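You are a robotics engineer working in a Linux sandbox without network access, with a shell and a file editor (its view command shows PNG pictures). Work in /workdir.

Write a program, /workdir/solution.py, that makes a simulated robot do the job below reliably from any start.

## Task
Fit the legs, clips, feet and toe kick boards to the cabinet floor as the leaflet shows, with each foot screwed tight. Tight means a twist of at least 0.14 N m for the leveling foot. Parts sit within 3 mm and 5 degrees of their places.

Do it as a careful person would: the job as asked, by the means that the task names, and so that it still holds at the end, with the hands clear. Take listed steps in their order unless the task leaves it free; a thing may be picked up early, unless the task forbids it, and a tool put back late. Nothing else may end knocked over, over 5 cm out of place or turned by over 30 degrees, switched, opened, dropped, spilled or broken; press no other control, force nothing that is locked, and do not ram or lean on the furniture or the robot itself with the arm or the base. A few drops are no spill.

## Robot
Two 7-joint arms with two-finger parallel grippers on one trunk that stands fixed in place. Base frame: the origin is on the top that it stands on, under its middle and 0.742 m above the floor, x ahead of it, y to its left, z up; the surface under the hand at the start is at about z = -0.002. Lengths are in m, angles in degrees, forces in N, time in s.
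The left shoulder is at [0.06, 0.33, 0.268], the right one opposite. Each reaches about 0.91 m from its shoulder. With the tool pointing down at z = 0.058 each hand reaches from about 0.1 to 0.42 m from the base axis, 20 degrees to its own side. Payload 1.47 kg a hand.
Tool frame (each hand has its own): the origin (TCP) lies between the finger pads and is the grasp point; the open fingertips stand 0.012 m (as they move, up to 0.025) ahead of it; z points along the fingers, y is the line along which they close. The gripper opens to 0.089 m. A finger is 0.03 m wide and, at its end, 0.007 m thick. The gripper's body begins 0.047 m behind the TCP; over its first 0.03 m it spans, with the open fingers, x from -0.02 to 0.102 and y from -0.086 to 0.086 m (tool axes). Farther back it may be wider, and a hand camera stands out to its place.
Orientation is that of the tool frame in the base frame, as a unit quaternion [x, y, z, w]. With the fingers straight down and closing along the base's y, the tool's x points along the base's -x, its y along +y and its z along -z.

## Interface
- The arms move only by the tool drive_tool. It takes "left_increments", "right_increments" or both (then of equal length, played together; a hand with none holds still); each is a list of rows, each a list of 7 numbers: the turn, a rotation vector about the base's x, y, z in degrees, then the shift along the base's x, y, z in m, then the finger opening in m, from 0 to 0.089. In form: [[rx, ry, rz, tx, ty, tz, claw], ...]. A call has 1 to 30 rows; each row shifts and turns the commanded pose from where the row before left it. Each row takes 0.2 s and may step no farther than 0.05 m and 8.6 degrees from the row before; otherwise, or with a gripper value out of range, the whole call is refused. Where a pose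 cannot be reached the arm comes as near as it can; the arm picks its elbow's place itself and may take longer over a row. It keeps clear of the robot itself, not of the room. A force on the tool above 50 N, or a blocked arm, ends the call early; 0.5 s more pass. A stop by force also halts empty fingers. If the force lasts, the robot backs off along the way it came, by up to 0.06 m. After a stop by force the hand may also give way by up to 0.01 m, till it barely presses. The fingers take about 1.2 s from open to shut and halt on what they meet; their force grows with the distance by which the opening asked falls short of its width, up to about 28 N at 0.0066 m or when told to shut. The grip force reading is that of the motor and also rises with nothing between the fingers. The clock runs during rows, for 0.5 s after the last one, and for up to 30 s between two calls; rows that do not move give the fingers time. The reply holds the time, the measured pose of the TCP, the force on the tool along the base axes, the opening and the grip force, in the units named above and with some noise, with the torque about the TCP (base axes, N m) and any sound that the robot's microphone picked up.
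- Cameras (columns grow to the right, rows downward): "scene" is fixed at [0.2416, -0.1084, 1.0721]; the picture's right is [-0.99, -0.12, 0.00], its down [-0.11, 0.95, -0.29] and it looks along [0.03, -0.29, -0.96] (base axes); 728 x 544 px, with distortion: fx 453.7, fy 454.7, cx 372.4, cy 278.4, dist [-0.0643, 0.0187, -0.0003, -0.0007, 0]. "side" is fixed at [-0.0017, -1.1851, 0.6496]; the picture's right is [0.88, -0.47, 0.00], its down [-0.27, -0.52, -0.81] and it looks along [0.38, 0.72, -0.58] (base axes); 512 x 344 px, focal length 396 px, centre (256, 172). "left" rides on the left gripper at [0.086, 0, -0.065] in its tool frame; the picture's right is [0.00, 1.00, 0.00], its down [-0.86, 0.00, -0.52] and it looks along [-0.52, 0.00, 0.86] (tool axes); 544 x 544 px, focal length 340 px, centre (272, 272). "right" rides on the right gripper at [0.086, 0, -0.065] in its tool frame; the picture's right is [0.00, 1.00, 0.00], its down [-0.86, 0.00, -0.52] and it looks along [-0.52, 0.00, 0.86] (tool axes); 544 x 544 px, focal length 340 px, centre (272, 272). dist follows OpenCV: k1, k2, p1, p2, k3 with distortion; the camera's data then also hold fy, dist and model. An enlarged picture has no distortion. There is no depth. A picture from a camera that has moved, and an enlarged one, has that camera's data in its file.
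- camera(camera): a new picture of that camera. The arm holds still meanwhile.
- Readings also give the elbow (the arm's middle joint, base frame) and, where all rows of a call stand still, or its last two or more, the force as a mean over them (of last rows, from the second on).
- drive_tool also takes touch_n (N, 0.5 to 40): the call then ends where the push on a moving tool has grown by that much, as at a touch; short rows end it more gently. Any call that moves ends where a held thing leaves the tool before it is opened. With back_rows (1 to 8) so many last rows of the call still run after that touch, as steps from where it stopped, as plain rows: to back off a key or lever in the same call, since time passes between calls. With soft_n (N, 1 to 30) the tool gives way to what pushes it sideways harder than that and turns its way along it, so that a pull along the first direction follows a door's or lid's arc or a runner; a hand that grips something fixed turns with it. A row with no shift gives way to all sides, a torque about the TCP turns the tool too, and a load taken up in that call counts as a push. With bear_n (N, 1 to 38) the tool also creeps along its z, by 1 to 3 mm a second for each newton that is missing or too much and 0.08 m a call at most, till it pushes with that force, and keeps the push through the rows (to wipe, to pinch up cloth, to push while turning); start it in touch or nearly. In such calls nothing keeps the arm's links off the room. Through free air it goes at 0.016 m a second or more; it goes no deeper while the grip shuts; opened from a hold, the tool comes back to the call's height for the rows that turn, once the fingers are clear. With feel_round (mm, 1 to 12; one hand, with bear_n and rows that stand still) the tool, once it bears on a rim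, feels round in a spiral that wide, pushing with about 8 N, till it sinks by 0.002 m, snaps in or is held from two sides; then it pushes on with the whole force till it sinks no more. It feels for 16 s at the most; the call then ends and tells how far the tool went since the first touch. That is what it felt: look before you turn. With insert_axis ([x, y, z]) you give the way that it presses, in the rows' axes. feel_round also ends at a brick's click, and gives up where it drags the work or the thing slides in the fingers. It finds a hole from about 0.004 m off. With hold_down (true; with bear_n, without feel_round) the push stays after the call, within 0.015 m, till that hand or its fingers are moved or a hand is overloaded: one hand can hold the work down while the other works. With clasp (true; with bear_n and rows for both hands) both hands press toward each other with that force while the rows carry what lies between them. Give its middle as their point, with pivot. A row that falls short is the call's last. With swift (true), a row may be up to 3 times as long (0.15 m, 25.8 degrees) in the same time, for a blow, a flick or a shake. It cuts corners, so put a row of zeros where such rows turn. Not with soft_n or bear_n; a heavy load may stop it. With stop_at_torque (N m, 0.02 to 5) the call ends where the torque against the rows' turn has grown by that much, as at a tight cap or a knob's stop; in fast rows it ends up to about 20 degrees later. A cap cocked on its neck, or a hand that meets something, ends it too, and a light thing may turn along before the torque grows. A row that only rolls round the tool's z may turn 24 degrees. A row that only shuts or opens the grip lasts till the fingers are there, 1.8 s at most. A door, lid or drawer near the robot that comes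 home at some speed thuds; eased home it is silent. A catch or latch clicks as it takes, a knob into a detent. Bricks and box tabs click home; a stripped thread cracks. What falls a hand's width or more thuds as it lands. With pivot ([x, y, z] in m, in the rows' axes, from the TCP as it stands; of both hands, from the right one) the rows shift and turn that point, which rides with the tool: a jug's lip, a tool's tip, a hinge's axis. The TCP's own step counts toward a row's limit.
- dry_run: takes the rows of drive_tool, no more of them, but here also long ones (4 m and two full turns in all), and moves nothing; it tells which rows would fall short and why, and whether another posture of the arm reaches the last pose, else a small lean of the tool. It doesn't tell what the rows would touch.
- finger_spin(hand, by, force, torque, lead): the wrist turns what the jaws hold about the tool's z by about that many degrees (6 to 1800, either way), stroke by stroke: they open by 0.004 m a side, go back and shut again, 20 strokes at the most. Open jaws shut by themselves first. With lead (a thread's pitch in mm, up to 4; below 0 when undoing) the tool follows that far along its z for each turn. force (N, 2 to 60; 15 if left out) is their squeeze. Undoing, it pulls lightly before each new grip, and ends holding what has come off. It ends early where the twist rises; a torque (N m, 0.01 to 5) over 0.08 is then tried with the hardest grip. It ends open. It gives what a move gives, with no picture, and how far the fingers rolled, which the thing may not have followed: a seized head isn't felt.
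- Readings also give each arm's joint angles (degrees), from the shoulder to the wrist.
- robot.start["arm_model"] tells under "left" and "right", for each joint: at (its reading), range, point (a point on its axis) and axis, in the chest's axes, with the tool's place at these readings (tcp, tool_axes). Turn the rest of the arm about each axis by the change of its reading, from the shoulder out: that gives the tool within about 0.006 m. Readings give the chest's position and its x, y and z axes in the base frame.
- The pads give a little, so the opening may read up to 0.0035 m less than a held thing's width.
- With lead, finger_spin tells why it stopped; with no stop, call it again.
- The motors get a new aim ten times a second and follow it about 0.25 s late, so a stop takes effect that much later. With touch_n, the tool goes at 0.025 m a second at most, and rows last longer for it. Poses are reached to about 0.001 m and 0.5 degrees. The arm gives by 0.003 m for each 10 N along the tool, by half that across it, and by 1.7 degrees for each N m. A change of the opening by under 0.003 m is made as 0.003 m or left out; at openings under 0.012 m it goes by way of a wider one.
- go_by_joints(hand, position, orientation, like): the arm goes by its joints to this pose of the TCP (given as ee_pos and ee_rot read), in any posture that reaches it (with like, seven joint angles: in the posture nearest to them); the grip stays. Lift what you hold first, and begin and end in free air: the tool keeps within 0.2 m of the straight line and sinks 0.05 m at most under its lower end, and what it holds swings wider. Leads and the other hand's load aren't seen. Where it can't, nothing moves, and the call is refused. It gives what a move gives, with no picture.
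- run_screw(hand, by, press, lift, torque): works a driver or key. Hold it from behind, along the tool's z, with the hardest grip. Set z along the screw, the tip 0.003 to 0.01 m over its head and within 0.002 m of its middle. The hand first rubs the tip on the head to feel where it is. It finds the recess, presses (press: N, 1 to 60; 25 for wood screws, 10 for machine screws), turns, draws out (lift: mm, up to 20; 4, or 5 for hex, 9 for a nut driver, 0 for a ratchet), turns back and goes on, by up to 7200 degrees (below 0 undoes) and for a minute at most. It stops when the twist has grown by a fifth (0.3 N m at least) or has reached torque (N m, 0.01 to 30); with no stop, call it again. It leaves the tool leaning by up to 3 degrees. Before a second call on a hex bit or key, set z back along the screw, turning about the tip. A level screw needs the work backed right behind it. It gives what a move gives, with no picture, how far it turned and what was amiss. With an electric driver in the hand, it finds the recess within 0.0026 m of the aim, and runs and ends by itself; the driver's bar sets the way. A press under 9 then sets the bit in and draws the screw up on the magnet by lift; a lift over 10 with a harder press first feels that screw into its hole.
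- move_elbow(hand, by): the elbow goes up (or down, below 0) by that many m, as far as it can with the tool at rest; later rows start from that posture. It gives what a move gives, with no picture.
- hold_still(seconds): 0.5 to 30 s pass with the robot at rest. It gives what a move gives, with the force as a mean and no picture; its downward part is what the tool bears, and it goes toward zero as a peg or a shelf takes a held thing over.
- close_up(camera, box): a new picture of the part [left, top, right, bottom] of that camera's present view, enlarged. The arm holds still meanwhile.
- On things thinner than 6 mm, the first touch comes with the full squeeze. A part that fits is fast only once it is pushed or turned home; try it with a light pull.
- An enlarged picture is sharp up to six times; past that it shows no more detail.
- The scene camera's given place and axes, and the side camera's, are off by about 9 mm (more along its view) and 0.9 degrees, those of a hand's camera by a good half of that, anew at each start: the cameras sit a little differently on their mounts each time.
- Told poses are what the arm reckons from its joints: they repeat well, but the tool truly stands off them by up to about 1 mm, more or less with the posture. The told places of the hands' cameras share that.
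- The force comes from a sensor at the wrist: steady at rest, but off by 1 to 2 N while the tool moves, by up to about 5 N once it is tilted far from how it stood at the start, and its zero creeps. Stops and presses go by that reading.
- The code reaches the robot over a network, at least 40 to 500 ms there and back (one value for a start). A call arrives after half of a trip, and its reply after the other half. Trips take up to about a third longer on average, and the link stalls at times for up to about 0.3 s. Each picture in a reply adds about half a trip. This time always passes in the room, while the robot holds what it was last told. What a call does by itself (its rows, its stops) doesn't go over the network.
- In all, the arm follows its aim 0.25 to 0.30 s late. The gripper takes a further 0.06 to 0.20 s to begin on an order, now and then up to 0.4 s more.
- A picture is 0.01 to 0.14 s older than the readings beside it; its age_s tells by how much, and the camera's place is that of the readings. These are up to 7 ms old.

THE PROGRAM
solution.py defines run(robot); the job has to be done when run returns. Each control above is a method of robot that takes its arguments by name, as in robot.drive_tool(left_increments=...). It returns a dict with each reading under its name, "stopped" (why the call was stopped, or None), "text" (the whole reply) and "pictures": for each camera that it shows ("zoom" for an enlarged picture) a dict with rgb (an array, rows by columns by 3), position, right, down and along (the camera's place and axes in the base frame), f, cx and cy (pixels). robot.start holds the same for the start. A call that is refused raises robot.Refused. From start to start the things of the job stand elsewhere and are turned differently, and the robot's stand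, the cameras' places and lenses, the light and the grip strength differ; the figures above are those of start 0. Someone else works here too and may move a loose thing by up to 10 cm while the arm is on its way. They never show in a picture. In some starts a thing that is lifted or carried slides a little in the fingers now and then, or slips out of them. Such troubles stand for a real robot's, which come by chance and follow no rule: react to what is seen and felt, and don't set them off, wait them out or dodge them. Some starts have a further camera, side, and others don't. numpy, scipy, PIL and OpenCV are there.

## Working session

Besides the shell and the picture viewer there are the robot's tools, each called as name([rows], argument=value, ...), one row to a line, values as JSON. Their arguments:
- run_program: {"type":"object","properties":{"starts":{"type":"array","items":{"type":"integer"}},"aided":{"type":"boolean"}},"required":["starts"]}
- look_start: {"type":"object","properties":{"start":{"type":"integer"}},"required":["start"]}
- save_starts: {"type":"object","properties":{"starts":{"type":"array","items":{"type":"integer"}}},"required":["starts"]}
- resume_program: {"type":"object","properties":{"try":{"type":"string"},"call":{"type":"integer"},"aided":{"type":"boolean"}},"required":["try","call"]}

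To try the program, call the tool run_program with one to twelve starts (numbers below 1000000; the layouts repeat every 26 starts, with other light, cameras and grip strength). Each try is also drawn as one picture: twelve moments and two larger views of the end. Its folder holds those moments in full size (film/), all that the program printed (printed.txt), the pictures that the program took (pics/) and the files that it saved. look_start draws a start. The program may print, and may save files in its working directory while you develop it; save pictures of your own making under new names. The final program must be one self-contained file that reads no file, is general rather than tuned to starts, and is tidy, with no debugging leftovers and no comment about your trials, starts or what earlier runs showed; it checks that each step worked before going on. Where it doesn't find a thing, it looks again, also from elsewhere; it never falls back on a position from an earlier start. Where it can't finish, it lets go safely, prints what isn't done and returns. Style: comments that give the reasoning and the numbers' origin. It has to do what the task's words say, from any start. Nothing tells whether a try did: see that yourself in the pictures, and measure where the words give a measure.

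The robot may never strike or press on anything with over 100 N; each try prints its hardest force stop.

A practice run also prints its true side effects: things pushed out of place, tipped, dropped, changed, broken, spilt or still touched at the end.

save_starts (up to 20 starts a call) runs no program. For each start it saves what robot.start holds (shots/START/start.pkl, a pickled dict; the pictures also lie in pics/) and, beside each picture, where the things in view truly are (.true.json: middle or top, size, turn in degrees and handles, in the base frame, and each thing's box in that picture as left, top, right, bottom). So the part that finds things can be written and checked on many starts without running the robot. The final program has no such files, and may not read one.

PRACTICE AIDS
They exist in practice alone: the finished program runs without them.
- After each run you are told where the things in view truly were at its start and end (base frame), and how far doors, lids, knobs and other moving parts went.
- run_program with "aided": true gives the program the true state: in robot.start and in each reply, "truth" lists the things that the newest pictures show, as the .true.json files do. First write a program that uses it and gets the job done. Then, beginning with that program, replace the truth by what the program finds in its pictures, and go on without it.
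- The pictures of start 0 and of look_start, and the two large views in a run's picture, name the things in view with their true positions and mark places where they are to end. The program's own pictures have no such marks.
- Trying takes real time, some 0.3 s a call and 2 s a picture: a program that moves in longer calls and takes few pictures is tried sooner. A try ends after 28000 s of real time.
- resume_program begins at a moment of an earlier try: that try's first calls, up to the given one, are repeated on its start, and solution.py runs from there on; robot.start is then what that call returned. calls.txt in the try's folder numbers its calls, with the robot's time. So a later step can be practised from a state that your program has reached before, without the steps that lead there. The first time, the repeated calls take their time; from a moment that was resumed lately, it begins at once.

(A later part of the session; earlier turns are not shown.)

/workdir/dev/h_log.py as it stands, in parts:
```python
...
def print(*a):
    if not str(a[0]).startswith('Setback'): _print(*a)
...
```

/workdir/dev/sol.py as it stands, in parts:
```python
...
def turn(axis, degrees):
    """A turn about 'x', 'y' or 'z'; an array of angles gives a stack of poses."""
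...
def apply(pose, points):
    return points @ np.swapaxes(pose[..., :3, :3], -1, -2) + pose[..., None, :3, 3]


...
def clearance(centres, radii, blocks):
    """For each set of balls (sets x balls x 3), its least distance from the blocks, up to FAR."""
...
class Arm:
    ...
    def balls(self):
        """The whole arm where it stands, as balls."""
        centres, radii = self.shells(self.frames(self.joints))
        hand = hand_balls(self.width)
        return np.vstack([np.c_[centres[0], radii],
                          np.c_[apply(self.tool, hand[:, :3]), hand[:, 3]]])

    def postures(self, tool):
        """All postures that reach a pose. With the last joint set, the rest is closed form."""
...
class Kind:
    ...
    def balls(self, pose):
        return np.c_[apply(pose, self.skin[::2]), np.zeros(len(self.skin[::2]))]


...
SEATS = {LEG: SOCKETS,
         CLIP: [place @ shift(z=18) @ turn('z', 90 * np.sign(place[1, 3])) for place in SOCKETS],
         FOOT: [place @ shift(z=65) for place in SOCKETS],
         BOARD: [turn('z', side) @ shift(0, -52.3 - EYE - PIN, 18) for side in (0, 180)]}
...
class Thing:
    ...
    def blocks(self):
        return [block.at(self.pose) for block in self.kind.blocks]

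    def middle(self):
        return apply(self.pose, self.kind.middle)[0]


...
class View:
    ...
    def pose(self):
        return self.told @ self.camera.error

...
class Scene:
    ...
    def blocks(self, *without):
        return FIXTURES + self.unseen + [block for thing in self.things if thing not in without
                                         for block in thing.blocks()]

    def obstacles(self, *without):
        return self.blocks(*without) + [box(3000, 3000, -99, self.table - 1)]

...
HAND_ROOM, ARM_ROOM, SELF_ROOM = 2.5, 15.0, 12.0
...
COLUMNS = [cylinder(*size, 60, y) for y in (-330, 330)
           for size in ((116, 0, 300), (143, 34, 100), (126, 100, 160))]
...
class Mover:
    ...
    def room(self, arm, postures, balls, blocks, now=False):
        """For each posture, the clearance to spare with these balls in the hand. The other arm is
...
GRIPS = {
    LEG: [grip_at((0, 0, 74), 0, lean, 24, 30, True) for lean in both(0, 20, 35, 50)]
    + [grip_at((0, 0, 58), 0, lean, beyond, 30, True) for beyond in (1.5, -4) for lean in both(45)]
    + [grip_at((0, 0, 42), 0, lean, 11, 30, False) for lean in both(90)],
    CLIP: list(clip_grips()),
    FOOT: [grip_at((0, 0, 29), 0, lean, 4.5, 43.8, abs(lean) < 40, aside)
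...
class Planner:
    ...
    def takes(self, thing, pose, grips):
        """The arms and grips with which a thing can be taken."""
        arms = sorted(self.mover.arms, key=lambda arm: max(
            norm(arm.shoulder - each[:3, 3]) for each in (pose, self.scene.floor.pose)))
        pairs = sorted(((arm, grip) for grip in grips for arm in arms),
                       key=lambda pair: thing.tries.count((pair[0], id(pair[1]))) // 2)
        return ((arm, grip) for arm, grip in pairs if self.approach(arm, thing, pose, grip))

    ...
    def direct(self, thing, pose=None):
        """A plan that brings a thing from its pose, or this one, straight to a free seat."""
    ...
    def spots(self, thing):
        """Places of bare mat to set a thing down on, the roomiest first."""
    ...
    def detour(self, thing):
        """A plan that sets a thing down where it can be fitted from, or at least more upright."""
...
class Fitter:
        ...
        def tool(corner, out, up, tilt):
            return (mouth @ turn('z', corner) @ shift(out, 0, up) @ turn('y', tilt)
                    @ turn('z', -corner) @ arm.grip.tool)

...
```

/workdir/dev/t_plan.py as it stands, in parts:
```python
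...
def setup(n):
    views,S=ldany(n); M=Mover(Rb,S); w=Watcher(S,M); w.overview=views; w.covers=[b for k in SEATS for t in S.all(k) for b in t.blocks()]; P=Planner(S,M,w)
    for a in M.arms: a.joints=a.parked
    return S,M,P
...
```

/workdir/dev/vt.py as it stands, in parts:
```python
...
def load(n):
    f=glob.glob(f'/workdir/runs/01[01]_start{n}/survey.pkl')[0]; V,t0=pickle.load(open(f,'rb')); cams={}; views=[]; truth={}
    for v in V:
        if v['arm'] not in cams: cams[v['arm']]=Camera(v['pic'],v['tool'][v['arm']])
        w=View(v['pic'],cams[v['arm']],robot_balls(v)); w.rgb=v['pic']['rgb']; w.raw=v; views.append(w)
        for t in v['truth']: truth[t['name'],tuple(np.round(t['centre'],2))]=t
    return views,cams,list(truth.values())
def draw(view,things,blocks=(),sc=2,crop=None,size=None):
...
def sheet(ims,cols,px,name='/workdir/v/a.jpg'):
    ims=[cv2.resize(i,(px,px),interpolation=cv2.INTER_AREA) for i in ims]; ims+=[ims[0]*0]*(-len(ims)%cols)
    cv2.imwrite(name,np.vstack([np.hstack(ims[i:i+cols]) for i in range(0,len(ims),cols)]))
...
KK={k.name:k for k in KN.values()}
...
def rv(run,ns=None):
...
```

```bash
cd /workdir && cat src/80_fitting.py; cat dev/h_log.py dev/ls.sh dev/par.sh dev/t_plan.py dev/t_stuck.py dev/vt.py dev/ed.py dev/build.py
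```

```text
# ---------------------------------------------------------------- handling and fitting

GIVE = 0.45  # The arm and the pads yield by this many mm for each newton along the tool.
# How far past the mouth a light push has to bring a part; one that sits on the rim stays at 0.
CAUGHT = {LEG: 4.0, CLIP: 1.8, FOOT: 5.0, BOARD: 1.8}
THREAD, PITCH = 12.0, 3.0  # A foot goes down its thread by this much in all, and in one turn.
TIGHT = 0.22  # N m: half as much again as the task asks, and less than turns the whole work.


class Fitter:
    """Takes parts, sets them down and fits them."""

    def __init__(self, scene, mover, watcher, planner):
        self.scene, self.mover, self.watcher, self.planner = scene, mover, watcher, planner

    def come_above(self, arm, thing, pose, grip):
        approach = self.planner.approach(arm, thing, pose, grip)
        if not approach:
            raise Setback(f'the hand has no room at the {thing.kind.name}')
        self.mover.travel(arm, approach.high)
        return approach

    def lower(self, arm, *tools):
        """Moves through air that ought to be free, slowly enough to stop at a touch."""
        if self.mover.drive(arm, *tools, pace=5, touch_n=5):
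            raise Setback('the hand met something on its way down')
        if apart(arm.tool, tools[-1]) > 3.5:
            raise Setback('the arm fell short of its aim')

    def close_on(self, arm, thing, grip):
        self.mover.fingers(arm, 0)
        if not -4.5 < arm.width - grip.width < 2:  # The pads give by up to 3.5 mm.
            raise Setback(f'the fingers shut to {arm.width:.0f} mm on a {thing.kind.name}')

    def check_place(self, thing, views):
        planned = thing.pose
        if not self.scene.confirm(thing, views) or apart(thing.pose, planned) > 8:
            raise Setback(f'a {thing.kind.name} is not where it was')

    def take_hold(self, arm, thing, grip):
        """Looks at a thing from high above and from close by, and grips it where it is now."""
        thing.tries.append((arm, id(grip)))
        if abs(arm.opening - grip.width - GAPE) > 3:
            self.mover.fingers(arm, grip.width + GAPE)
        approach = self.come_above(arm, thing, thing.pose, grip)
        spin = inv(thing.pose) @ approach.pose
        views = []
        for close in False, True:
            views.append(self.watcher.picture(arm))
            if thing.seat is not None:
                self.check_place(self.scene.floor, views)
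            self.check_place(thing, views)
            tool = thing.pose @ spin @ grip.tool
            tips = apply(tool, hand_balls(arm.opening)[:, :3])[:, 2].min()
            over = shift(z=apply(thing.pose, thing.kind.skin)[:, 2].max() - tips + 14) @ tool
            self.lower(arm, over, *[tool] * close)
        self.close_on(arm, thing, grip)
        arm.grip = grip
        return approach._replace(pose=thing.pose @ spin)

    def pick(self, arm, thing, grip):
        approach = self.take_hold(arm, thing, grip)
        arm.held, thing.pose = thing, approach.pose
        self.mover.rise(arm, approach.rise, pace=18)

    def let_go(self, arm):
        """Takes the load off the arm, so that it doesn't spring forward, and opens the fingers."""
        if arm.force[2] > 4:
            self.mover.rise(arm, GIVE * (arm.force[2] - 2), pace=4)
        arm.held = None
        self.mover.fingers(arm, min(arm.width + GAPE, WIDEST))

    def check_hold(self, arm, view):
        """Measures how the held thing lies between the pads; returns how far it has slid."""
        kind, before = arm.held.kind, arm.tool @ inv(arm.grip.tool)
        pads = arm.tool @ shift(z=fingertip(arm.width) - 10)

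        def fitted(start, play, reaches, doubt):
            pose = fit(kind, start, [view], (), play, reaches, frame=pads)
            return edge_match(kind, pose, [view], ()) / doubt, pose

        # The more a fit may move, the better it matches by chance, so the more it is doubted.
        free = (3, 0.3, 3, 0.01, 5, 0.01), (8, 6, 4, 2, 1, 1)
        options = [fitted(before, (0.2, 0.2, 0.05, 0.01, 0.01, 0.01), (2, 1, 1), 1),
                   fitted(before, *free, 1.05)]
        options += [fitted(shift(z=-slid) @ pads @ turn('y', swung) @ inv(pads) @ before, *free, 1.2)
                    for slid in (0, 12, 24, 36) for swung in both(0, 15, 30)]
        score, pose = max(options, key=first)
        if score < CONVINCING:
            raise Setback(f'it is not clear how the {kind.name} lies in the fingers')
        arm.grip = arm.grip._replace(tool=inv(pose) @ arm.tool)
        return norm(apply(pose, kind.skin) - apply(before, kind.skin), axis=1).max()

    def carry_above(self, arm, pose):
        """Brings the held thing high over a pose. Returns the approach and the view from there."""
        for _ in range(3):
            approach = self.come_above(arm, arm.held, pose, arm.grip)
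            view = self.watcher.picture(arm)
            if self.check_hold(arm, view) < 4:
                return approach, view
        raise Setback(f'a {arm.held.kind.name} keeps sliding in the fingers')

    def set_down(self, arm, goal):
        """Lowers the held thing onto the table, till it is felt to bear."""
        thing = arm.held
        approach = self.come_above(arm, thing, goal, arm.grip)
        tool = approach.pose @ arm.grip.tool
        if not self.mover.drive(arm, shift(z=8) @ tool, pace=5, touch_n=4):
            self.mover.drive(arm, shift(z=-4) @ tool, pace=1.5, touch_n=2.5)
        thing.pose = approach.pose
        self.let_go(arm)
        self.mover.drive(arm, shift(z=approach.rise) @ tool)

    def aim(self, arm, seat):
        """Brings the held part close over a seat. Returns the approach and the part's pose there.
        Part and cabinet floor are measured in one picture, so the errors of camera and arm cancel."""
        floor = self.scene.floor
        approach, view = self.carry_above(arm, self.planner.over(seat))
        spun = seat @ inv(self.planner.over(seat)) @ approach.pose
        self.check_place(floor, [view])
        self.lower(arm, floor.pose @ spun @ shift(z=ENTRY[arm.held.kind] + 28) @ arm.grip.tool)
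        view = self.watcher.picture(arm)
        if self.check_hold(arm, view) > 8:
            raise Setback(f'a {arm.held.kind.name} slid in the fingers')
        self.check_place(floor, [view])
        return approach, floor.pose @ spun

    def hook_on(self, arm, mouth):
        """A clip has no chamfer and only 0.6 mm of play a side, less than the arm can aim. So it is
        tilted, and its low corner is hooked over the leg's; the leg is loose and leans along.
        Returns the pose of the leg's top, with its height as felt."""
        def tool(corner, out, up, tilt):
            return (mouth @ turn('z', corner) @ shift(out, 0, up) @ turn('y', tilt)
                    @ turn('z', -corner) @ arm.grip.tool)

        corner = max((45, 135, 225, 315),
                     key=lambda corner: self.mover.room_to(arm, tool(corner, 3.5, 12, 8)))
        self.lower(arm, tool(corner, 3.5, 9, 8))
        if not self.mover.drive(arm, tool(corner, 3.5, -6, 8), pace=1, touch_n=2):
            raise Setback('no leg was felt under a clip')
        # Tilted by 8 degrees, it touches with its middle 0.4 mm and its corner 3.5 mm below the top.
        mouth = shift(z=arm.tool[2, 3] - tool(corner, 3.5, -0.4, 8)[2, 3]) @ mouth
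        self.mover.drive(arm, tool(corner, 3.5, 0.8, 8), tool(corner, -2.5, 0.8, 8),
                         tool(corner, -2.5, -1.8, 0), pace=1.5, swing=2)
        return mouth

    def set_in(self, arm, place):
        """Starts the held part into its place, and feels that it has caught."""
        kind, mover = arm.held.kind, self.mover
        mouth = place @ shift(z=ENTRY[kind])
        if kind is CLIP:
            mouth = self.hook_on(arm, mouth)
        else:
            # A board's lower edge passes the eyes with 2 mm to spare, so it comes from outside.
            way = [shift(0, -4, 26), shift(0, -4, 8)] * (kind is BOARD) + [shift(z=5)]
            self.lower(arm, *[mouth @ step @ arm.grip.tool for step in way])
        rim = mouth @ arm.grip.tool
        mover.drive(arm, shift(z=-12) @ rim, pace=1, touch_n=8)
        if rim[2, 3] - arm.tool[2, 3] < CAUGHT[kind]:
            mover.drive(arm, arm.tool, bear_n=12, feel_round=4, insert_axis=[0, 0, -1])
        if rim[2, 3] - arm.tool[2, 3] < CAUGHT[kind]:
            raise Setback(f'a {kind.name} did not go in')

    def push_home(self, arm, thing, place):
        """Pushes a gripped part down till it stops. The motors' lag adds 10 N to the first push and
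        3 N to the slower second one, so both stay under the robot's stop at 50 N."""
        for force, pace in (26, 3), (38, 1):
            seated = place @ arm.grip.tool
            self.mover.drive(arm, shift(z=-3 - GIVE * force) @ seated, pace=pace, touch_n=force)
            thing.home = arm.tool[2, 3] - seated[2, 3] < 2.5
            if thing.home:
                break

    def screw_home(self, arm, foot):
        """Turns a gripped foot down its thread, stroke by stroke, and tightens it."""
        mover, gripped, zero = self.mover, arm.tool, arm.torque[2]
        stroke = self.planner.stroke(arm, foot, arm.joints)
        if stroke < 20:
            raise Setback('the hand has no room to turn a foot')

        def rolled():
            return (heading(gripped) - heading(arm.tool) + 5) % 360 - 5

        height, turned = min(self.scene.height(foot), THREAD), 0
        # A quick stroke would overrun the seat and swing the whole work round, so the last 2 mm
        # are turned slowly. Running free, the thread takes 0.04 N m.
        quick = (height - 2) / PITCH * 360
        for _ in range(int((quick + 900) / stroke) + 3):
            fast = np.clip(quick - turned, 0, stroke)
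            seated = (mover.roll(arm, -fast, swing=20, bear_n=3, stop_at_torque=0.1)
                      or mover.roll(arm, fast - stroke, swing=4, bear_n=6, stop_at_torque=0.08))
            # From there the twist grows by 0.01 N m a degree. It reads true only at rest.
            for _ in np.arange(rolled(), min(rolled() + 24, stroke + 3), 1.5) if seated else ():
                mover.roll(arm, -1.5, swing=0.75, bear_n=8)
                foot.home = arm.torque[2] - zero > TIGHT
                if foot.home:
                    return
            turned += rolled()
            self.let_go(arm)
            mover.roll(arm, rolled(), swing=23)
            mover.drive(arm, shift(z=-min(turned / 360 * PITCH, height)) @ gripped)
            self.close_on(arm, foot, arm.grip)
        raise Setback('a foot turns without getting tight')

    def leave(self, arm, thing, approach):
        """Lets go of a part in its seat, and sees from above that it stays there."""
        self.let_go(arm)
        self.mover.rise(arm, arm.frames(approach.high)[0, 6, 2, 3] - arm.tool[2, 3])
        views = [self.watcher.picture(arm)]
        self.check_place(self.scene.floor, views)
        if not self.scene.confirm(thing, views):
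            raise Setback(f'a {thing.kind.name} is not seen in its place')

    def fit_part(self, plan):
        """Takes a part to its seat. A foot is left standing on its thread, to be gripped afresh."""
        thing, arm = plan.thing, plan.arm
        self.pick(arm, thing, plan.grip)
        approach, place = self.aim(arm, plan.goal)
        self.set_in(arm, place)
        thing.seat, thing.pose, thing.tries, arm.held = plan.goal, place, [], None
        if thing.kind is not FOOT:
            self.push_home(arm, thing, place)
        self.leave(arm, thing, approach)

    def finish(self, plan):
        """Grips a part that is started into its seat, and brings it home."""
        thing, arm = plan.thing, plan.arm
        approach = self.take_hold(arm, thing, plan.grip)
        if thing.kind is FOOT:
            self.screw_home(arm, thing)
        else:
            self.push_home(arm, thing, shift(z=-self.scene.height(thing)) @ approach.pose)
        self.leave(arm, thing, approach)

    def move_aside(self, plan):
        self.pick(plan.arm, plan.thing, plan.grip)
        self.carry_above(plan.arm, plan.goal)
        self.set_down(plan.arm, plan.goal)

    def slide_floor(self, plan):
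        floor, arm = plan.thing, plan.arm
        slide = plan.goal @ inv(floor.pose)
        approach = self.take_hold(arm, floor, plan.grip)
        gripped = arm.tool
        self.mover.drive(arm, slide @ gripped, pace=4, touch_n=15)  # It slides at about 4 N.
        self.scene.move(floor, shift(*step_to(gripped, arm.tool)[:2]) @ floor.pose)
        self.let_go(arm)
        self.mover.rise(arm, approach.rise)
# ---- dev logging hook
import pickle,time,traceback
_LOG=None; _ST=dict(t=0,n=0,truth={},views=[],F=None)
_print=print
def print(*a):
    if not str(a[0]).startswith('Setback'): _print(*a)
PATIENCE=4
def _log(*a): _print('%4d %6.1f'%(_ST['n'],_ST['t']),*a,file=_LOG,flush=True)
def _f(v,k=1): return ' '.join(('%%.%df'%k)%x for x in np.ravel(v))
def _p(T): return '[%s|%.1f t%.1f]'%(_f(T[:3,3]),heading(T),np.degrees(np.arccos(min(abs(T[2,2]),1))))
class _Robot:
    def __init__(s,r): s.r=r; s.start=r.start; s.Refused=r.Refused
    def __getattr__(s,name):
        def f(**k):
            _ST['n']+=1
            try: rep=getattr(s.r,name)(**k)
            except s.Refused as e: _log('REFUSED',name,e,'from',_f(_ST['J'].mover.busy.joints),'to',_f(np.array(k.get('like',0))*_ST['J'].mover.busy.signs),'w',_ST['J'].mover.busy.width); raise
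            _ST['t']=rep.get('time_s',_ST['t']); h=k.get('hand') or next((x[:-11] for x in k if x.endswith('_increments')),None)
            if rep.get('truth') and rep.get('pictures'): _ST['truth']=rep['truth']
            if h and h+'_ee_pos' in rep:
                T=shift(*1000*np.array(rep[h+'_ee_pos'])); T[:3,:3]=Rotation.from_quat(rep[h+'_ee_rot']).as_matrix()
                rows=k.get(h+'_increments'); o={a:b for a,b in k.items() if a in('touch_n','bear_n','stop_at_torque','feel_round','soft_n')}
                _log('  ',h[0],'go' if rows is None else 'd%d(%s)'%(len(rows),_f(np.sum(rows,0)[2:6]*[1,1e3,1e3,1e3])),' '.join('%s%s'%(a[:2],b) for a,b in o.items()),_p(T),'F',_f(rep[h+'_force']),'T%.2f'%rep[h+'_torque'][2],'w%.1f'%(1000*rep[h+'_gripper_width']),'STOP '+rep['stopped'][:60]+(' .. '+rep['stopped'][60:260] if 'feel_round' in k else '') if rep['stopped'] else '',*[l for l in rep['text'].split('\n') if l.startswith('heard')])
            return rep
        return f
def _wrap(cls,name,show):
    g=getattr(cls,name)
    def f(s,*a,**k):
        before=show(s,None,*a) if show else _log('==',name,*[x.kind.name+_p(x.pose) if isinstance(x,Thing) else x.name if isinstance(x,(Arm,Kind)) else 'g%d'%[i for G in GRIPS.values() for i,q in enumerate(G) if q is x][0] if isinstance(x,Grip) else _p(x) if isinstance(x,np.ndarray) and x.shape==(4,4) else '' for x in a])
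        r=g(s,*a,**k)
        if show: show(s,(before,r),*a)
        return r
    setattr(cls,name,f)
def _true(t):
    c=[(1000*np.array(x['centre']),x) for x in _ST['truth'] if x['name'].split()[-1]==t.kind.name.split()[-1]]
    if not c: return ''
    c,x=min(c,key=lambda c:norm(c[0]-t.middle())); return 'true-est %s tilt %s'%(_f(c-t.middle()),x['tilt'])
def _confirm(s,r,t,views,*a):
    if r is None: return t.pose
    _log('  confirm',t.kind.name,r[1],'m%.2f'%match(t.kind,t.pose,views,s.blocks(t)),'step',_f(step_to(r[0],t.pose)),_true(t))
def _hold(s,r,arm,view):
    if r is None: return arm.grip.tool
    m=shift(*arm.held.kind.middle); T=arm.tool@inv(arm.grip.tool)
    _log('  hold m%.2f slid %.1f'%(edge_match(arm.held.kind,T,[view],()),r[1]),'step',_f(step_to(inv(r[0])@m,inv(arm.grip.tool)@m)[[0,1,2,4]]),_true(Thing(arm.held.kind,T)))
def _pic(s,r,arm,*a):
    if r is None: return
    v=r[1]; S=s.scene
    _ST['views'].append(dict(n=_ST['n'],arm=arm.name,pic={k:x for k,x in _ST['pic'].items() if k!='rgb'},png=cv2.imencode('.png',_ST['pic']['rgb'],[cv2.IMWRITE_PNG_COMPRESSION,1])[1],balls=np.float32(v.balls),tool=arm.tool,error=v.camera.error,table=S.table,truth=_ST['truth'],
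        things=[(t.kind.name,t.pose,t.seat is not None) for t in S.things],held=S.things.index(arm.held) if arm.held else None,hold=arm.grip and inv(arm.grip.tool),grip=arm.grip and tuple(arm.grip),home=[t.home for t in S.things]))
_vi=View.__init__
def _vinit(s,p,*a): _ST['pic']=p; _vi(s,p,*a)
View.__init__=_vinit
def _survey(s,r):
    if r is None: return _log('== survey')
    _log('table %.2f'%s.scene.table,*[_f(step_to(np.eye(4),c.error),2)+';' for c in s.cameras.values()])
    for t in s.scene.things: _log('  ',t.kind.name,_p(t.pose))
_wrap(Scene,'confirm',_confirm); _wrap(Fitter,'check_hold',_hold); _wrap(Watcher,'picture',_pic); _wrap(Watcher,'survey',_survey)
def _plan(s,r,p):
    if r is None: _log('==',_ST['nm'],p.arm.name,p.thing.kind.name+_p(p.thing.pose),'g%d'%[i for i,q in enumerate(GRIPS[p.thing.kind]) if q is p.grip][0],_p(p.goal))
for _n in 'fit_part finish move_aside slide_floor'.split():
    _wrap(Fitter,_n,lambda s,r,p,n=_n:(_ST.update(nm=n),_plan(s,r,p)))
for _n in 'set_in set_down'.split(): _wrap(Fitter,_n,None)
def _refresh(s,r,*a):
    if r is None: return list(s.things)
    _log('  refresh',len(a[0]),'views; gone',*[t.kind.name+_p(t.pose) for t in r[0] if t not in s.things],'new',*[t.kind.name+_p(t.pose)+'S'*(t.seat is not None) for t in s.things if t not in r[0]])
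_wrap(Scene,'refresh',_refresh)
_si=Setback.__init__
def _sinit(s,m): _log('!! SETBACK',m); _si(s,m)
Setback.__init__=_sinit
_ji=Job.__init__
def _jinit(s,r): _ST['J']=s; _ji(s,r)
Job.__init__=_jinit
_run=run
def run(robot):
    global _LOG
    _LOG=open('log.txt','w'); t=time.time(); c=time.process_time()
    try: _run(_Robot(robot))
    except Exception as e: _log(traceback.format_exc()); print('CRASH',repr(e)[:200])
    _log('end real %.0f cpu %.0f'%(time.time()-t,time.process_time()-c)); pickle.dump(_ST['views'],open('views.pkl','wb'))
#!/bin/bash
# ls.sh RUN : short account of each start
for d in /workdir/runs/$1_start*; do echo "--- $(basename $d) $(tail -n1 $d/log.txt)"; grep -c "== fit_part" $d/log.txt | tr '\n' ' '; grep "SETBACK\|REFUSED\|Error\| fe[0-9]\|refresh.*\[" $d/log.txt | sed 's/d1(0.0 0.0 0.0 0.0)//' | cut -c1-${W:-150} | head -${N:-8}; tail -n1 $d/printed.txt | cut -c1-150; done
#!/bin/bash
# par.sh script args... : two at a time
export OMP_NUM_THREADS=1 OPENBLAS_NUM_THREADS=1; s=$1; shift; printf '%s\n' "$@" | xargs -P2 -n1 python3 /workdir/dev/$s
import sys; sys.path.insert(0,'/workdir/dev')
from vt import *
class Rb: start=pickle.load(open('/workdir/shots/0/start.pkl','rb'))
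def setup(n):
    views,S=ldany(n); M=Mover(Rb,S); w=Watcher(S,M); w.overview=views; w.covers=[b for k in SEATS for t in S.all(k) for b in t.blocks()]; P=Planner(S,M,w)
    for a in M.arms: a.joints=a.parked
    return S,M,P
def main(n):
    S,M,P=setup(n); t0=time.time(); L=['']
    def go(a,q):
        o=M.other(a)
        if q is not a.parked and o.joints is not o.parked: go(o,o.parked)
        for i in range(6):
            r=M.route(a,q,not i)
            if r: break
        if not r or i: print(a.joints.round(),q.round(),M.room(a,[a.joints,q],a.load(),S.blocks(a.held)),a.held)
        L[0]+='NOWAY' if not r else '~'*i+('+%d'%(len(r)-1) if len(r)>2 else ''); a.joints=q
    def do(p,goal):
        a=p.arm; a.width=p.grip.width+GAPE; go(a,P.approach(a,p.thing,p.thing.pose,p.grip).high)
        if goal is not None:
            a.held,a.grip,a.width=p.thing,p.grip,p.grip.width; go(a,P.approach(a,p.thing,goal,p.grip).high); a.held=None; a.width+=GAPE
    p=P.roomier_floor()
    if p: L[0]+=' slide%s'%step_to(S.floor.pose,p.goal)[:2].round(); S.move(S.floor,p.goal)
    for p in filter(None,map(P.detour,filter(P.hemmed_in,S.loose(CLIP)+S.loose(FOOT)))):
        L[0]+=' early %s %s%d(%d,%d)'%(p.thing.kind.name,p.arm.name[0],[i for i,g in enumerate(GRIPS[p.thing.kind]) if g is p.grip][0],*p.goal[:2,3]); do(p,p.goal); p.thing.pose=p.goal
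    for kind in SEATS:
        L[0]+=' |'+kind.name
        for _ in range(10):
            if not S.free_seats(kind): break
            T=S.loose(kind); p=next(filter(None,map(P.direct,T)),None)
            gi=lambda p:[i for i,g in enumerate(GRIPS[kind]) if g is p.grip][0]
            if p:
                L[0]+=' %s%d'%(p.arm.name[0],gi(p)); do(p,P.over(p.goal)); t=p.thing
                t.seat=p.goal; t.pose=S.floor.pose@p.goal
                if kind is FOOT:
                    t.pose=t.pose@shift(z=12); p=P.regrip(t)
                    L[0]+='(%s%d)'%(p.arm.name[0],P.stroke(p.arm,t,P.approach(p.arm,t,t.pose,p.grip).low)) if p else '(NOSCREW)'
                    if p: do(p,None)
                    t.pose=t.pose@shift(z=-12)
                continue
            p=next(filter(None,map(P.detour,T)),None)
            if not p: L[0]+=' STUCK%s'%[t.middle().round().tolist() for t in T]; break
            L[0]+=' via%s%d(%d,%d,%d)'%(p.arm.name[0],gi(p),*p.goal[:2,3],round(np.degrees(np.arccos(p.goal[2,2])))); do(p,p.goal); p.thing.pose=p.goal
    print(n,'%.0fs'%(time.time()-t0),L[0],flush=True)
if __name__=='__main__':
    for n in sys.argv[1:]: main(n)
import sys; sys.path.insert(0,'/workdir/dev')
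from t_plan import *
S,M,P=setup(sys.argv[1]); x,y=map(int,sys.argv[2:4])
t=min(S.things,key=lambda t:norm(t.middle()[:2]-[x,y])); k=t.kind
for kk in SEATS:
    for o in S.loose(kk):
        if o is not t: o.seat=S.free_seats(kk)[-1]; o.pose=S.floor.pose@o.seat
    if kk is k: break
R=[]
for i,g in enumerate(GRIPS[k]):
    for sp in np.arange(0,360,360/k.spins):
        T=t.pose@turn('z',sp)@g.tool; b=g.balls(); c=apply(T[None],b[:,:3])
        if abs(T[2,1])>.14 or T[2,2]>-.5: continue
        a1=clearance(c,b[:,3],COLUMNS)[0]-SELF_ROOM; a2=clearance(c,b[:,3],S.blocks(t))[0]-HAND_ROOM
        rr=[max(M.room(a,p,b,S.obstacles(t))) if len(p:=a.postures(T)) else -99 for a in M.arms] if min(a1,a2)>-15 else [-99,-99]
        R.append((max(rr),i,sp,a1,a2,rr))
for r in sorted(R,reverse=True)[:6]: g=GRIPS[k][r[1]]; print('g%d spin %d col %.1f blocks %.1f'%r[1:5],np.round(r[5],1),'fits',g.fits,'w',g.width,g.tool[:3,3],g.tool[:3,2])
print([(a.name,[i for i,q in enumerate(GRIPS[k]) if q is g]) for a,g in P.takes(t,t.pose,GRIPS[k])])
print([s[:2,3].tolist() for s in itertools.islice(P.spots(t),14)]); print(P.direct(t) is not None,P.detour(t) is not None)
import sys,pickle,time,glob; sys.path.insert(0,'/workdir/dev')
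from sol import *
import sol
np.set_printoptions(precision=2,suppress=True,linewidth=170)
KN={'floor':FLOOR,'leg':LEG,'clip':CLIP,'foot':FOOT,'board':BOARD,'holder':HOLDER,'stand':STAND,'leaflet':LEAFLET}
def tpose(t):
    k=KN.get(t['name'].split()[-1])
    if k is None: return None,None
    T=shift(*1000*np.array(t['centre']))@turn('z',t['yaw']-(90 if k is CLIP else 0))@shift(*-k.middle)
    return k,T
def robot_balls(v):
    B=[]
    for a in (Arm('right',-1),Arm('left',1)):
        c,r=a.shells(a.frames(v['joints'][a.name])); h=hand_balls(v['width'][a.name])
        B+=[np.c_[c[0],r],np.c_[apply(v['tool'][a.name],h[:,:3]),h[:,3]]]
    return np.vstack(B)
def load(n):
    f=glob.glob(f'/workdir/runs/01[01]_start{n}/survey.pkl')[0]; V,t0=pickle.load(open(f,'rb')); cams={}; views=[]; truth={}
    for v in V:
        if v['arm'] not in cams: cams[v['arm']]=Camera(v['pic'],v['tool'][v['arm']])
        w=View(v['pic'],cams[v['arm']],robot_balls(v)); w.rgb=v['pic']['rgb']; w.raw=v; views.append(w)
        for t in v['truth']: truth[t['name'],tuple(np.round(t['centre'],2))]=t
    return views,cams,list(truth.values())
def draw(view,things,blocks=(),sc=2,crop=None,size=None):
    im=cv2.resize(view.rgb[...,::-1].copy(),None,fx=sc,fy=sc,interpolation=cv2.INTER_CUBIC)
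    for t in things:
        P,_=view.outline(t.kind,t.pose,[b for o in things if o is not t for b in o.blocks()]+list(blocks))
        for p in (view.project(P)[0] if len(P) else ()): cv2.circle(im,tuple(int(x*16) for x in (p+.5)*sc-.5),16,(0,0,255),-1,cv2.LINE_AA,4)
    if crop is not None:
        p,d=view.project(np.array(crop)); r=int(size*view.f/d*sc/2)
        im=cv2.getRectSubPix(im,(2*r,2*r),tuple(map(float,p*sc)))
    return im
def sheet(ims,cols,px,name='/workdir/v/a.jpg'):
    ims=[cv2.resize(i,(px,px),interpolation=cv2.INTER_AREA) for i in ims]; ims+=[ims[0]*0]*(-len(ims)%cols)
    cv2.imwrite(name,np.vstack([np.hstack(ims[i:i+cols]) for i in range(0,len(ims),cols)]))
AREA=((-70,-950),(560,560))
KK={k.name:k for k in KN.values()}
def ld(n):
    views,cams,truth=load(n)
    th,err=pickle.load(open(f'/tmp/fit{n}.pkl','rb'))
    for k,c in cams.items(): c.error=err[k]
    [v.mark_robot() for v in views]
    S=Scene(); S.unseen=[]; S.things=[Thing(KK[a],p) for a,p in th]; S.floor=S.things[0]; S.table=S.floor.pose[2,3]
    return views,S,truth
_MC={}
def rv(run,ns=None):
    "views of a logged run: dict n -> View with .rec, .S (scene), .held"
    V=pickle.load(open(glob.glob(f'/workdir/runs/{run}/views.pkl')[0],'rb')); cams={}; out={}
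    for i,r in enumerate(V):
        if ns is not None and r['n'] not in ns and i>3 and r['arm'] in cams and len(cams[r['arm']].mats)>2 : continue
        pic=dict(r['pic'],rgb=cv2.imdecode(r['png'],1))
        if r['arm'] not in cams: cams[r['arm']]=Camera(pic,r['tool'])
        c=cams[r['arm']]; c.error=r['error']
        v=View(pic,c,r['balls']); v.rgb=pic['rgb']; v.rec=r
        S=v.S=Scene(); S.unseen=[]; S.table=r['table']; S.things=[Thing(KK[a],p) for a,p,s in r['things']]; S.floor=S.things[0] if S.things else None
        v.held=None
        if r['held'] is not None: v.held=S.things[r['held']]; v.held.pose=r['tool']@r['hold']
        out[r['n']]=v
    return out
def ldany(n):
    if str(n).isdigit():
        views,S,_=ld(int(n))
    else:
        V=list(rv(n).values()); i=next(i for i,v in enumerate(V) if len(v.S.things)>1); views,S=V[:i],V[i].S
    S.unseen=[box(600,800,0,275,740,860)]
    return views,S
def sub(f,a,b):
    f='/workdir/src/'+f.replace('.py','')+'.py' if '/' not in f else f
    s=open(f).read(); assert s.count(a)==1,(f,a[:60],s.count(a)); open(f,'w').write(s.replace(a,b))
def between(f,a,b,new):
    "replace from the start of a up to (not including) b; b None = end"
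    f='/workdir/src/'+f.replace('.py','')+'.py' if '/' not in f else f
    s=open(f).read(); assert s.count(a)==1,(f,a[:60],s.count(a)); i=s.index(a); j=len(s) if b is None else s.index(b,i+1)
    open(f,'w').write(s[:i]+new+s[j:])
import glob,sys
src='\n\n'.join(open(f).read() for f in sorted(glob.glob('/workdir/src/*.py')))
open('/workdir/dev/sol.py','w').write(src)
if len(sys.argv)>1:
    for h in sys.argv[1:]:
        if h!='final': src+='\n\n'+open(f'/workdir/dev/{h}.py').read()
    open('/workdir/solution.py','w').write(src)
print(src.count('\n'),'lines')
```

```bash
cd /workdir && N=12 W=200 dev/ls.sh 022; ls /tmp/fit*.pkl | tr '\n' ' '; ls runs/022_start0; df -h . | tail -1
```

```text
--- 022_start0  210  349.2 end real 415 cpu 52
4  171  301.1 !! SETBACK a leg slipped out of the fingers
 184  316.9   refresh 4 views; gone new leg[262.7 -95.4 13.2|-109.4 t90.0]
 184  316.9 !! SETBACK no leg can be found and reached
 196  331.3 !! SETBACK no leg can be found and reached
 208  344.4 !! SETBACK no leg can be found and reached
Not fitted: leg (1 of them), clip (4 of them), foot (4 of them), board (2 of them).
--- 022_start3  171  268.5 end real 340 cpu 62
0  108  191.7 REFUSED go_by_joints it found no way there; nothing moved from 54.5 -41.1 -43.2 154.6 -13.6 92.7 -153.4 to 66.6 1.8 -23.1 112.7 -9.8 95.7 6.7 w 15.6
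 108  191.7 !! SETBACK go_by_joints was refused: it found no way there; nothing moved
 111  199.9 REFUSED go_by_joints it found no way there; nothing moved from 65.7 30.7 -18.5 53.0 4.1 82.9 141.9 to 78.7 44.6 -2.9 70.7 -6.0 98.8 166.8 w 15.6
 111  199.9 !! SETBACK go_by_joints was refused: it found no way there; nothing moved
 113  201.6 REFUSED go_by_joints it found no way there; nothing moved from 75.4 33.3 -10.3 61.5 -0.6 96.6 158.6 to 78.7 44.6 -2.9 70.7 -6.0 98.8 166.8 w 15.6
 113  201.6 !! SETBACK go_by_joints was refused: it found no way there; nothing moved
 115  203.1 REFUSED go_by_joints it found no way there; nothing moved from 74.3 41.8 -6.9 68.4 -8.3 97.0 161.9 to 78.7 44.6 -2.9 70.7 -6.0 98.8 166.8 w 15.6
 115  203.1 !! SETBACK go_by_joints was refused: it found no way there; nothing moved
 117  204.5 REFUSED go_by_joints it found no way there; nothing moved from 73.9 44.2 -5.9 69.0 -5.5 101.0 162.2 to 78.7 44.6 -2.9 70.7 -6.0 98.8 166.8 w 15.6
 117  204.5 !! SETBACK go_by_joints was refused: it found no way there; nothing moved
 118  204.5 REFUSED go_by_joints it found no way there; nothing moved from 73.9 44.2 -5.9 69.0 -5.5 101.0 162.2 to 76.5 46.1 -3.9 69.2 -4.6 107.0 162.0 w 15.6
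 118  204.5 !! SETBACK go_by_joints was refused: it found no way there; nothing moved
Not fitted: leg (4 of them), clip (4 of them), foot (4 of them), board (2 of them).
--- 022_start5  210  382.9 end real 443 cpu 53
4   97  185.9 !! SETBACK a leg slipped out of the fingers
 110  201.6   refresh 4 views; gone new leg[369.6 -362.2 30.7|-171.9 t90.0]
 172  329.2 !! SETBACK no leg can be found and reached
 184  344.1 !! SETBACK no leg can be found and reached
 196  360.8 !! SETBACK no leg can be found and reached
 208  377.5 !! SETBACK no leg can be found and reached
Not fitted: leg (1 of them), clip (4 of them), foot (4 of them), board (2 of them).
--- 022_start8  938 1949.6 end real 2060 cpu 180
14  240  510.3 REFUSED go_by_joints it found no way there; nothing moved from -18.2 53.1 -58.1 69.6 43.7 79.3 157.1 to -25.3 -56.0 20.4 159.9 17.4 75.0 148.6 w 40.0
 240  510.3 !! SETBACK go_by_joints was refused: it found no way there; nothing moved
 557 1243.7   refresh 4 views; gone clip[428.1 -485.1 40.4|13.3 t0.0] clip[387.4 -310.4 40.1|12.9 t0.0] new
 610 1333.4 !! SETBACK no clip can be found and reached
 675 1455.0 !! SETBACK no clip can be found and reached
 687 1485.8   refresh 4 views; gone clip[286.8 -334.7 40.1|-167.5 t0.0] new
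 740 1572.4 !! SETBACK no clip can be found and reached
 805 1691.0 !! SETBACK no clip can be found and reached
 870 1808.8 !! SETBACK no clip can be found and reached
 935 1926.8 !! SETBACK no clip can be found and reached
Not fitted: clip (3 of them).
/tmp/fit0.pkl /tmp/fit1.pkl /tmp/fit13.pkl /tmp/fit16.pkl /tmp/fit19.pkl /tmp/fit2.pkl /tmp/fit21.pkl /tmp/fit23.pkl /tmp/fit4.pkl /tmp/fit7.pkl /tmp/fit8.pkl /tmp/fit9.pkl calls.txt
film
film.png
log.txt
pics
printed.txt
solution.py
views.pkl
/dev/vda        252G  3.2G   79G   4% /
```

```bash
cd /workdir && cat > dev/t_stuck.py <<'E'
import sys; sys.path.insert(0,'/workdir/dev')
from t_plan import *
def restore(run,n=None):
    S,M,P=setup(run); V=pickle.load(open(f'/workdir/runs/{run}/views.pkl','rb')); r=V[-1] if n is None else next(v for v in V if v['n']>=n)
    S.things=[Thing(KK[a],p) for a,p,s in r['things']]; S.floor=S.things[0]
    for t,(a,p,s),h in zip(S.things,r['things'],r['home']):
        t.home=h
        if s: t.seat=min(SEATS[t.kind],key=lambda q:norm((S.floor.pose@q)[:2,3]-p[:2,3]))
    return S,M,P
def why(S,M,P,t):
    k=t.kind; R=[]
    for i,g in enumerate(GRIPS[k]):
        for sp in np.arange(0,360,360/k.spins):
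            T=t.pose@turn('z',sp)@g.tool; b=g.balls(); c=apply(T[None],b[:,:3])
            if abs(T[2,1])>.14 or T[2,2]>-.5: continue
            a1=clearance(c,b[:,3],COLUMNS)[0]-SELF_ROOM; a2=clearance(c,b[:,3],S.obstacles(t))[0]-HAND_ROOM
            o=min((o for o in S.things if o is not t),key=lambda o:clearance(c,b[:,3],o.blocks())[0])
            rr=[max(M.room(a,p,b,S.obstacles(t))) if len(p:=a.postures(T)) else -99 for a in M.arms] if min(a1,a2)>-15 else [-99,-99]
            R.append((max(rr),i,sp,a1,a2,rr,o.kind.name))
    for r in sorted(R,reverse=True)[:6]: g=GRIPS[k][r[1]]; print('g%d spin %d col %.1f blocks %.1f'%r[1:5],r[6],np.round(r[5],1),'fits',g.fits,'w',g.width,g.tool[:3,3],g.tool[:3,2])
    print([(a.name,[i for i,q in enumerate(GRIPS[k]) if q is g]) for a,g in P.takes(t,t.pose,GRIPS[k])])
    print([s[:2,3].tolist() for s in itertools.islice(P.spots(t),14)]); print(P.direct(t) is not None,P.detour(t) is not None)
if __name__=='__main__':
    S,M,P=restore(sys.argv[1],int(sys.argv[4]) if len(sys.argv)>4 else None); x,y=map(int,sys.argv[2:4])
    why(S,M,P,min(S.things[1:],key=lambda t:norm(t.middle()[:2]-[x,y])))
E
python3 dev/build.py; python3 dev/t_stuck.py 022_start0 300 -84; python3 dev/t_stuck.py 022_start5 409 -377
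cat > /tmp/v.py <<'E'
from vt import *
ims=[]
for run,ns in (('022_start0',range(172,185)),('022_start5',range(197,209))):
    V=rv(run,ns); ims+=[draw(v,[]) for n,v in V.items() if n in ns][:3]
sheet(ims,3,450)
E
rm -f v/a.jpg; PYTHONPATH=dev python3 /tmp/v.py
```

```text
1863 lines
g6 spin 180 col 48.0 blocks -13.6 board [-15.4 -15.4] fits True w 30 [ 0.32  0.   74.27] [-0.77 -0.   -0.64]
g5 spin 0 col 48.0 blocks -13.6 board [-15.4 -15.4] fits True w 30 [-0.32  0.   74.27] [ 0.77 -0.   -0.64]
g9 spin 0 col 48.0 blocks -4.6 board [-18.2 -18.2] fits True w 30 [-20.1   0.   78.1] [ 0.71 -0.   -0.71]
g10 spin 180 col 48.0 blocks -4.6 board [-18.2 -18.2] fits True w 30 [20.1  0.  78.1] [-0.71 -0.   -0.71]
g7 spin 0 col 48.0 blocks -5.2 board [-18.7 -18.7] fits True w 30 [-16.21   0.    74.21] [ 0.71 -0.   -0.71]
g8 spin 180 col 48.0 blocks -5.2 board [-18.7 -18.7] fits True w 30 [16.21  0.   74.21] [-0.71 -0.   -0.71]
[]
[[330.0, 20.0], [230.0, 10.0], [180.0, -30.0], [380.0, -20.0], [110.0, -810.0], [280.0, -30.0], [110.0, -110.0], [220.0, 160.0], [140.0, 20.0], [150.0, -760.0], [90.0, -750.0]]
False False
g11 spin 180 col 48.0 blocks -6.7 leg [ -6.7 -99. ] fits False w 30 [-13.42   0.    42.  ] [ 1. -0. -0.]
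g12 spin 0 col 48.0 blocks -6.7 leg [ -6.7 -99. ] fits False w 30 [13.42  0.   42.  ] [-1. -0. -0.]
g6 spin 0 col 48.0 blocks -14.6 cabinet floor [-16.2 -99. ] fits True w 30 [ 0.32  0.   74.27] [-0.77 -0.   -0.64]
g5 spin 180 col 48.0 blocks -14.6 cabinet floor [-16.2 -99. ] fits True w 30 [-0.32  0.   74.27] [ 0.77 -0.   -0.64]
g7 spin 180 col 48.0 blocks -12.2 leaflet [-29.1 -99. ] fits True w 30 [-16.21   0.    74.21] [ 0.71 -0.   -0.71]
g8 spin 0 col 48.0 blocks -5.4 cabinet floor [-29.1 -99. ] fits True w 30 [16.21  0.   74.21] [-0.71 -0.   -0.71]
[]
[[380.0, 20.0], [180.0, -160.0], [400.0, -40.0], [130.0, -610.0], [210.0, 150.0], [220.0, 20.0], [310.0, 20.0], [160.0, 10.0]]
False FalseTraceback (most recent call last):
  File "/tmp/v.py", line 1, in <module>
    from vt import *
  File "/workdir/dev/vt.py", line 2, in <module>
    from sol import *
  File "/workdir/dev/sol.py", line 12, in <module>
    import cv2
ModuleNotFoundError: No module named 'cv2'
```

View /workdir/v/a.jpg

```text
The path /workdir/v/a.jpg does not exist. Please provide a valid path.
```

```bash
cd /workdir && sed -i '1i import sys; sys.path.insert(0,"/workdir/dev")' /tmp/v.py && python3 /tmp/v.py
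```

```text
(no output)
```

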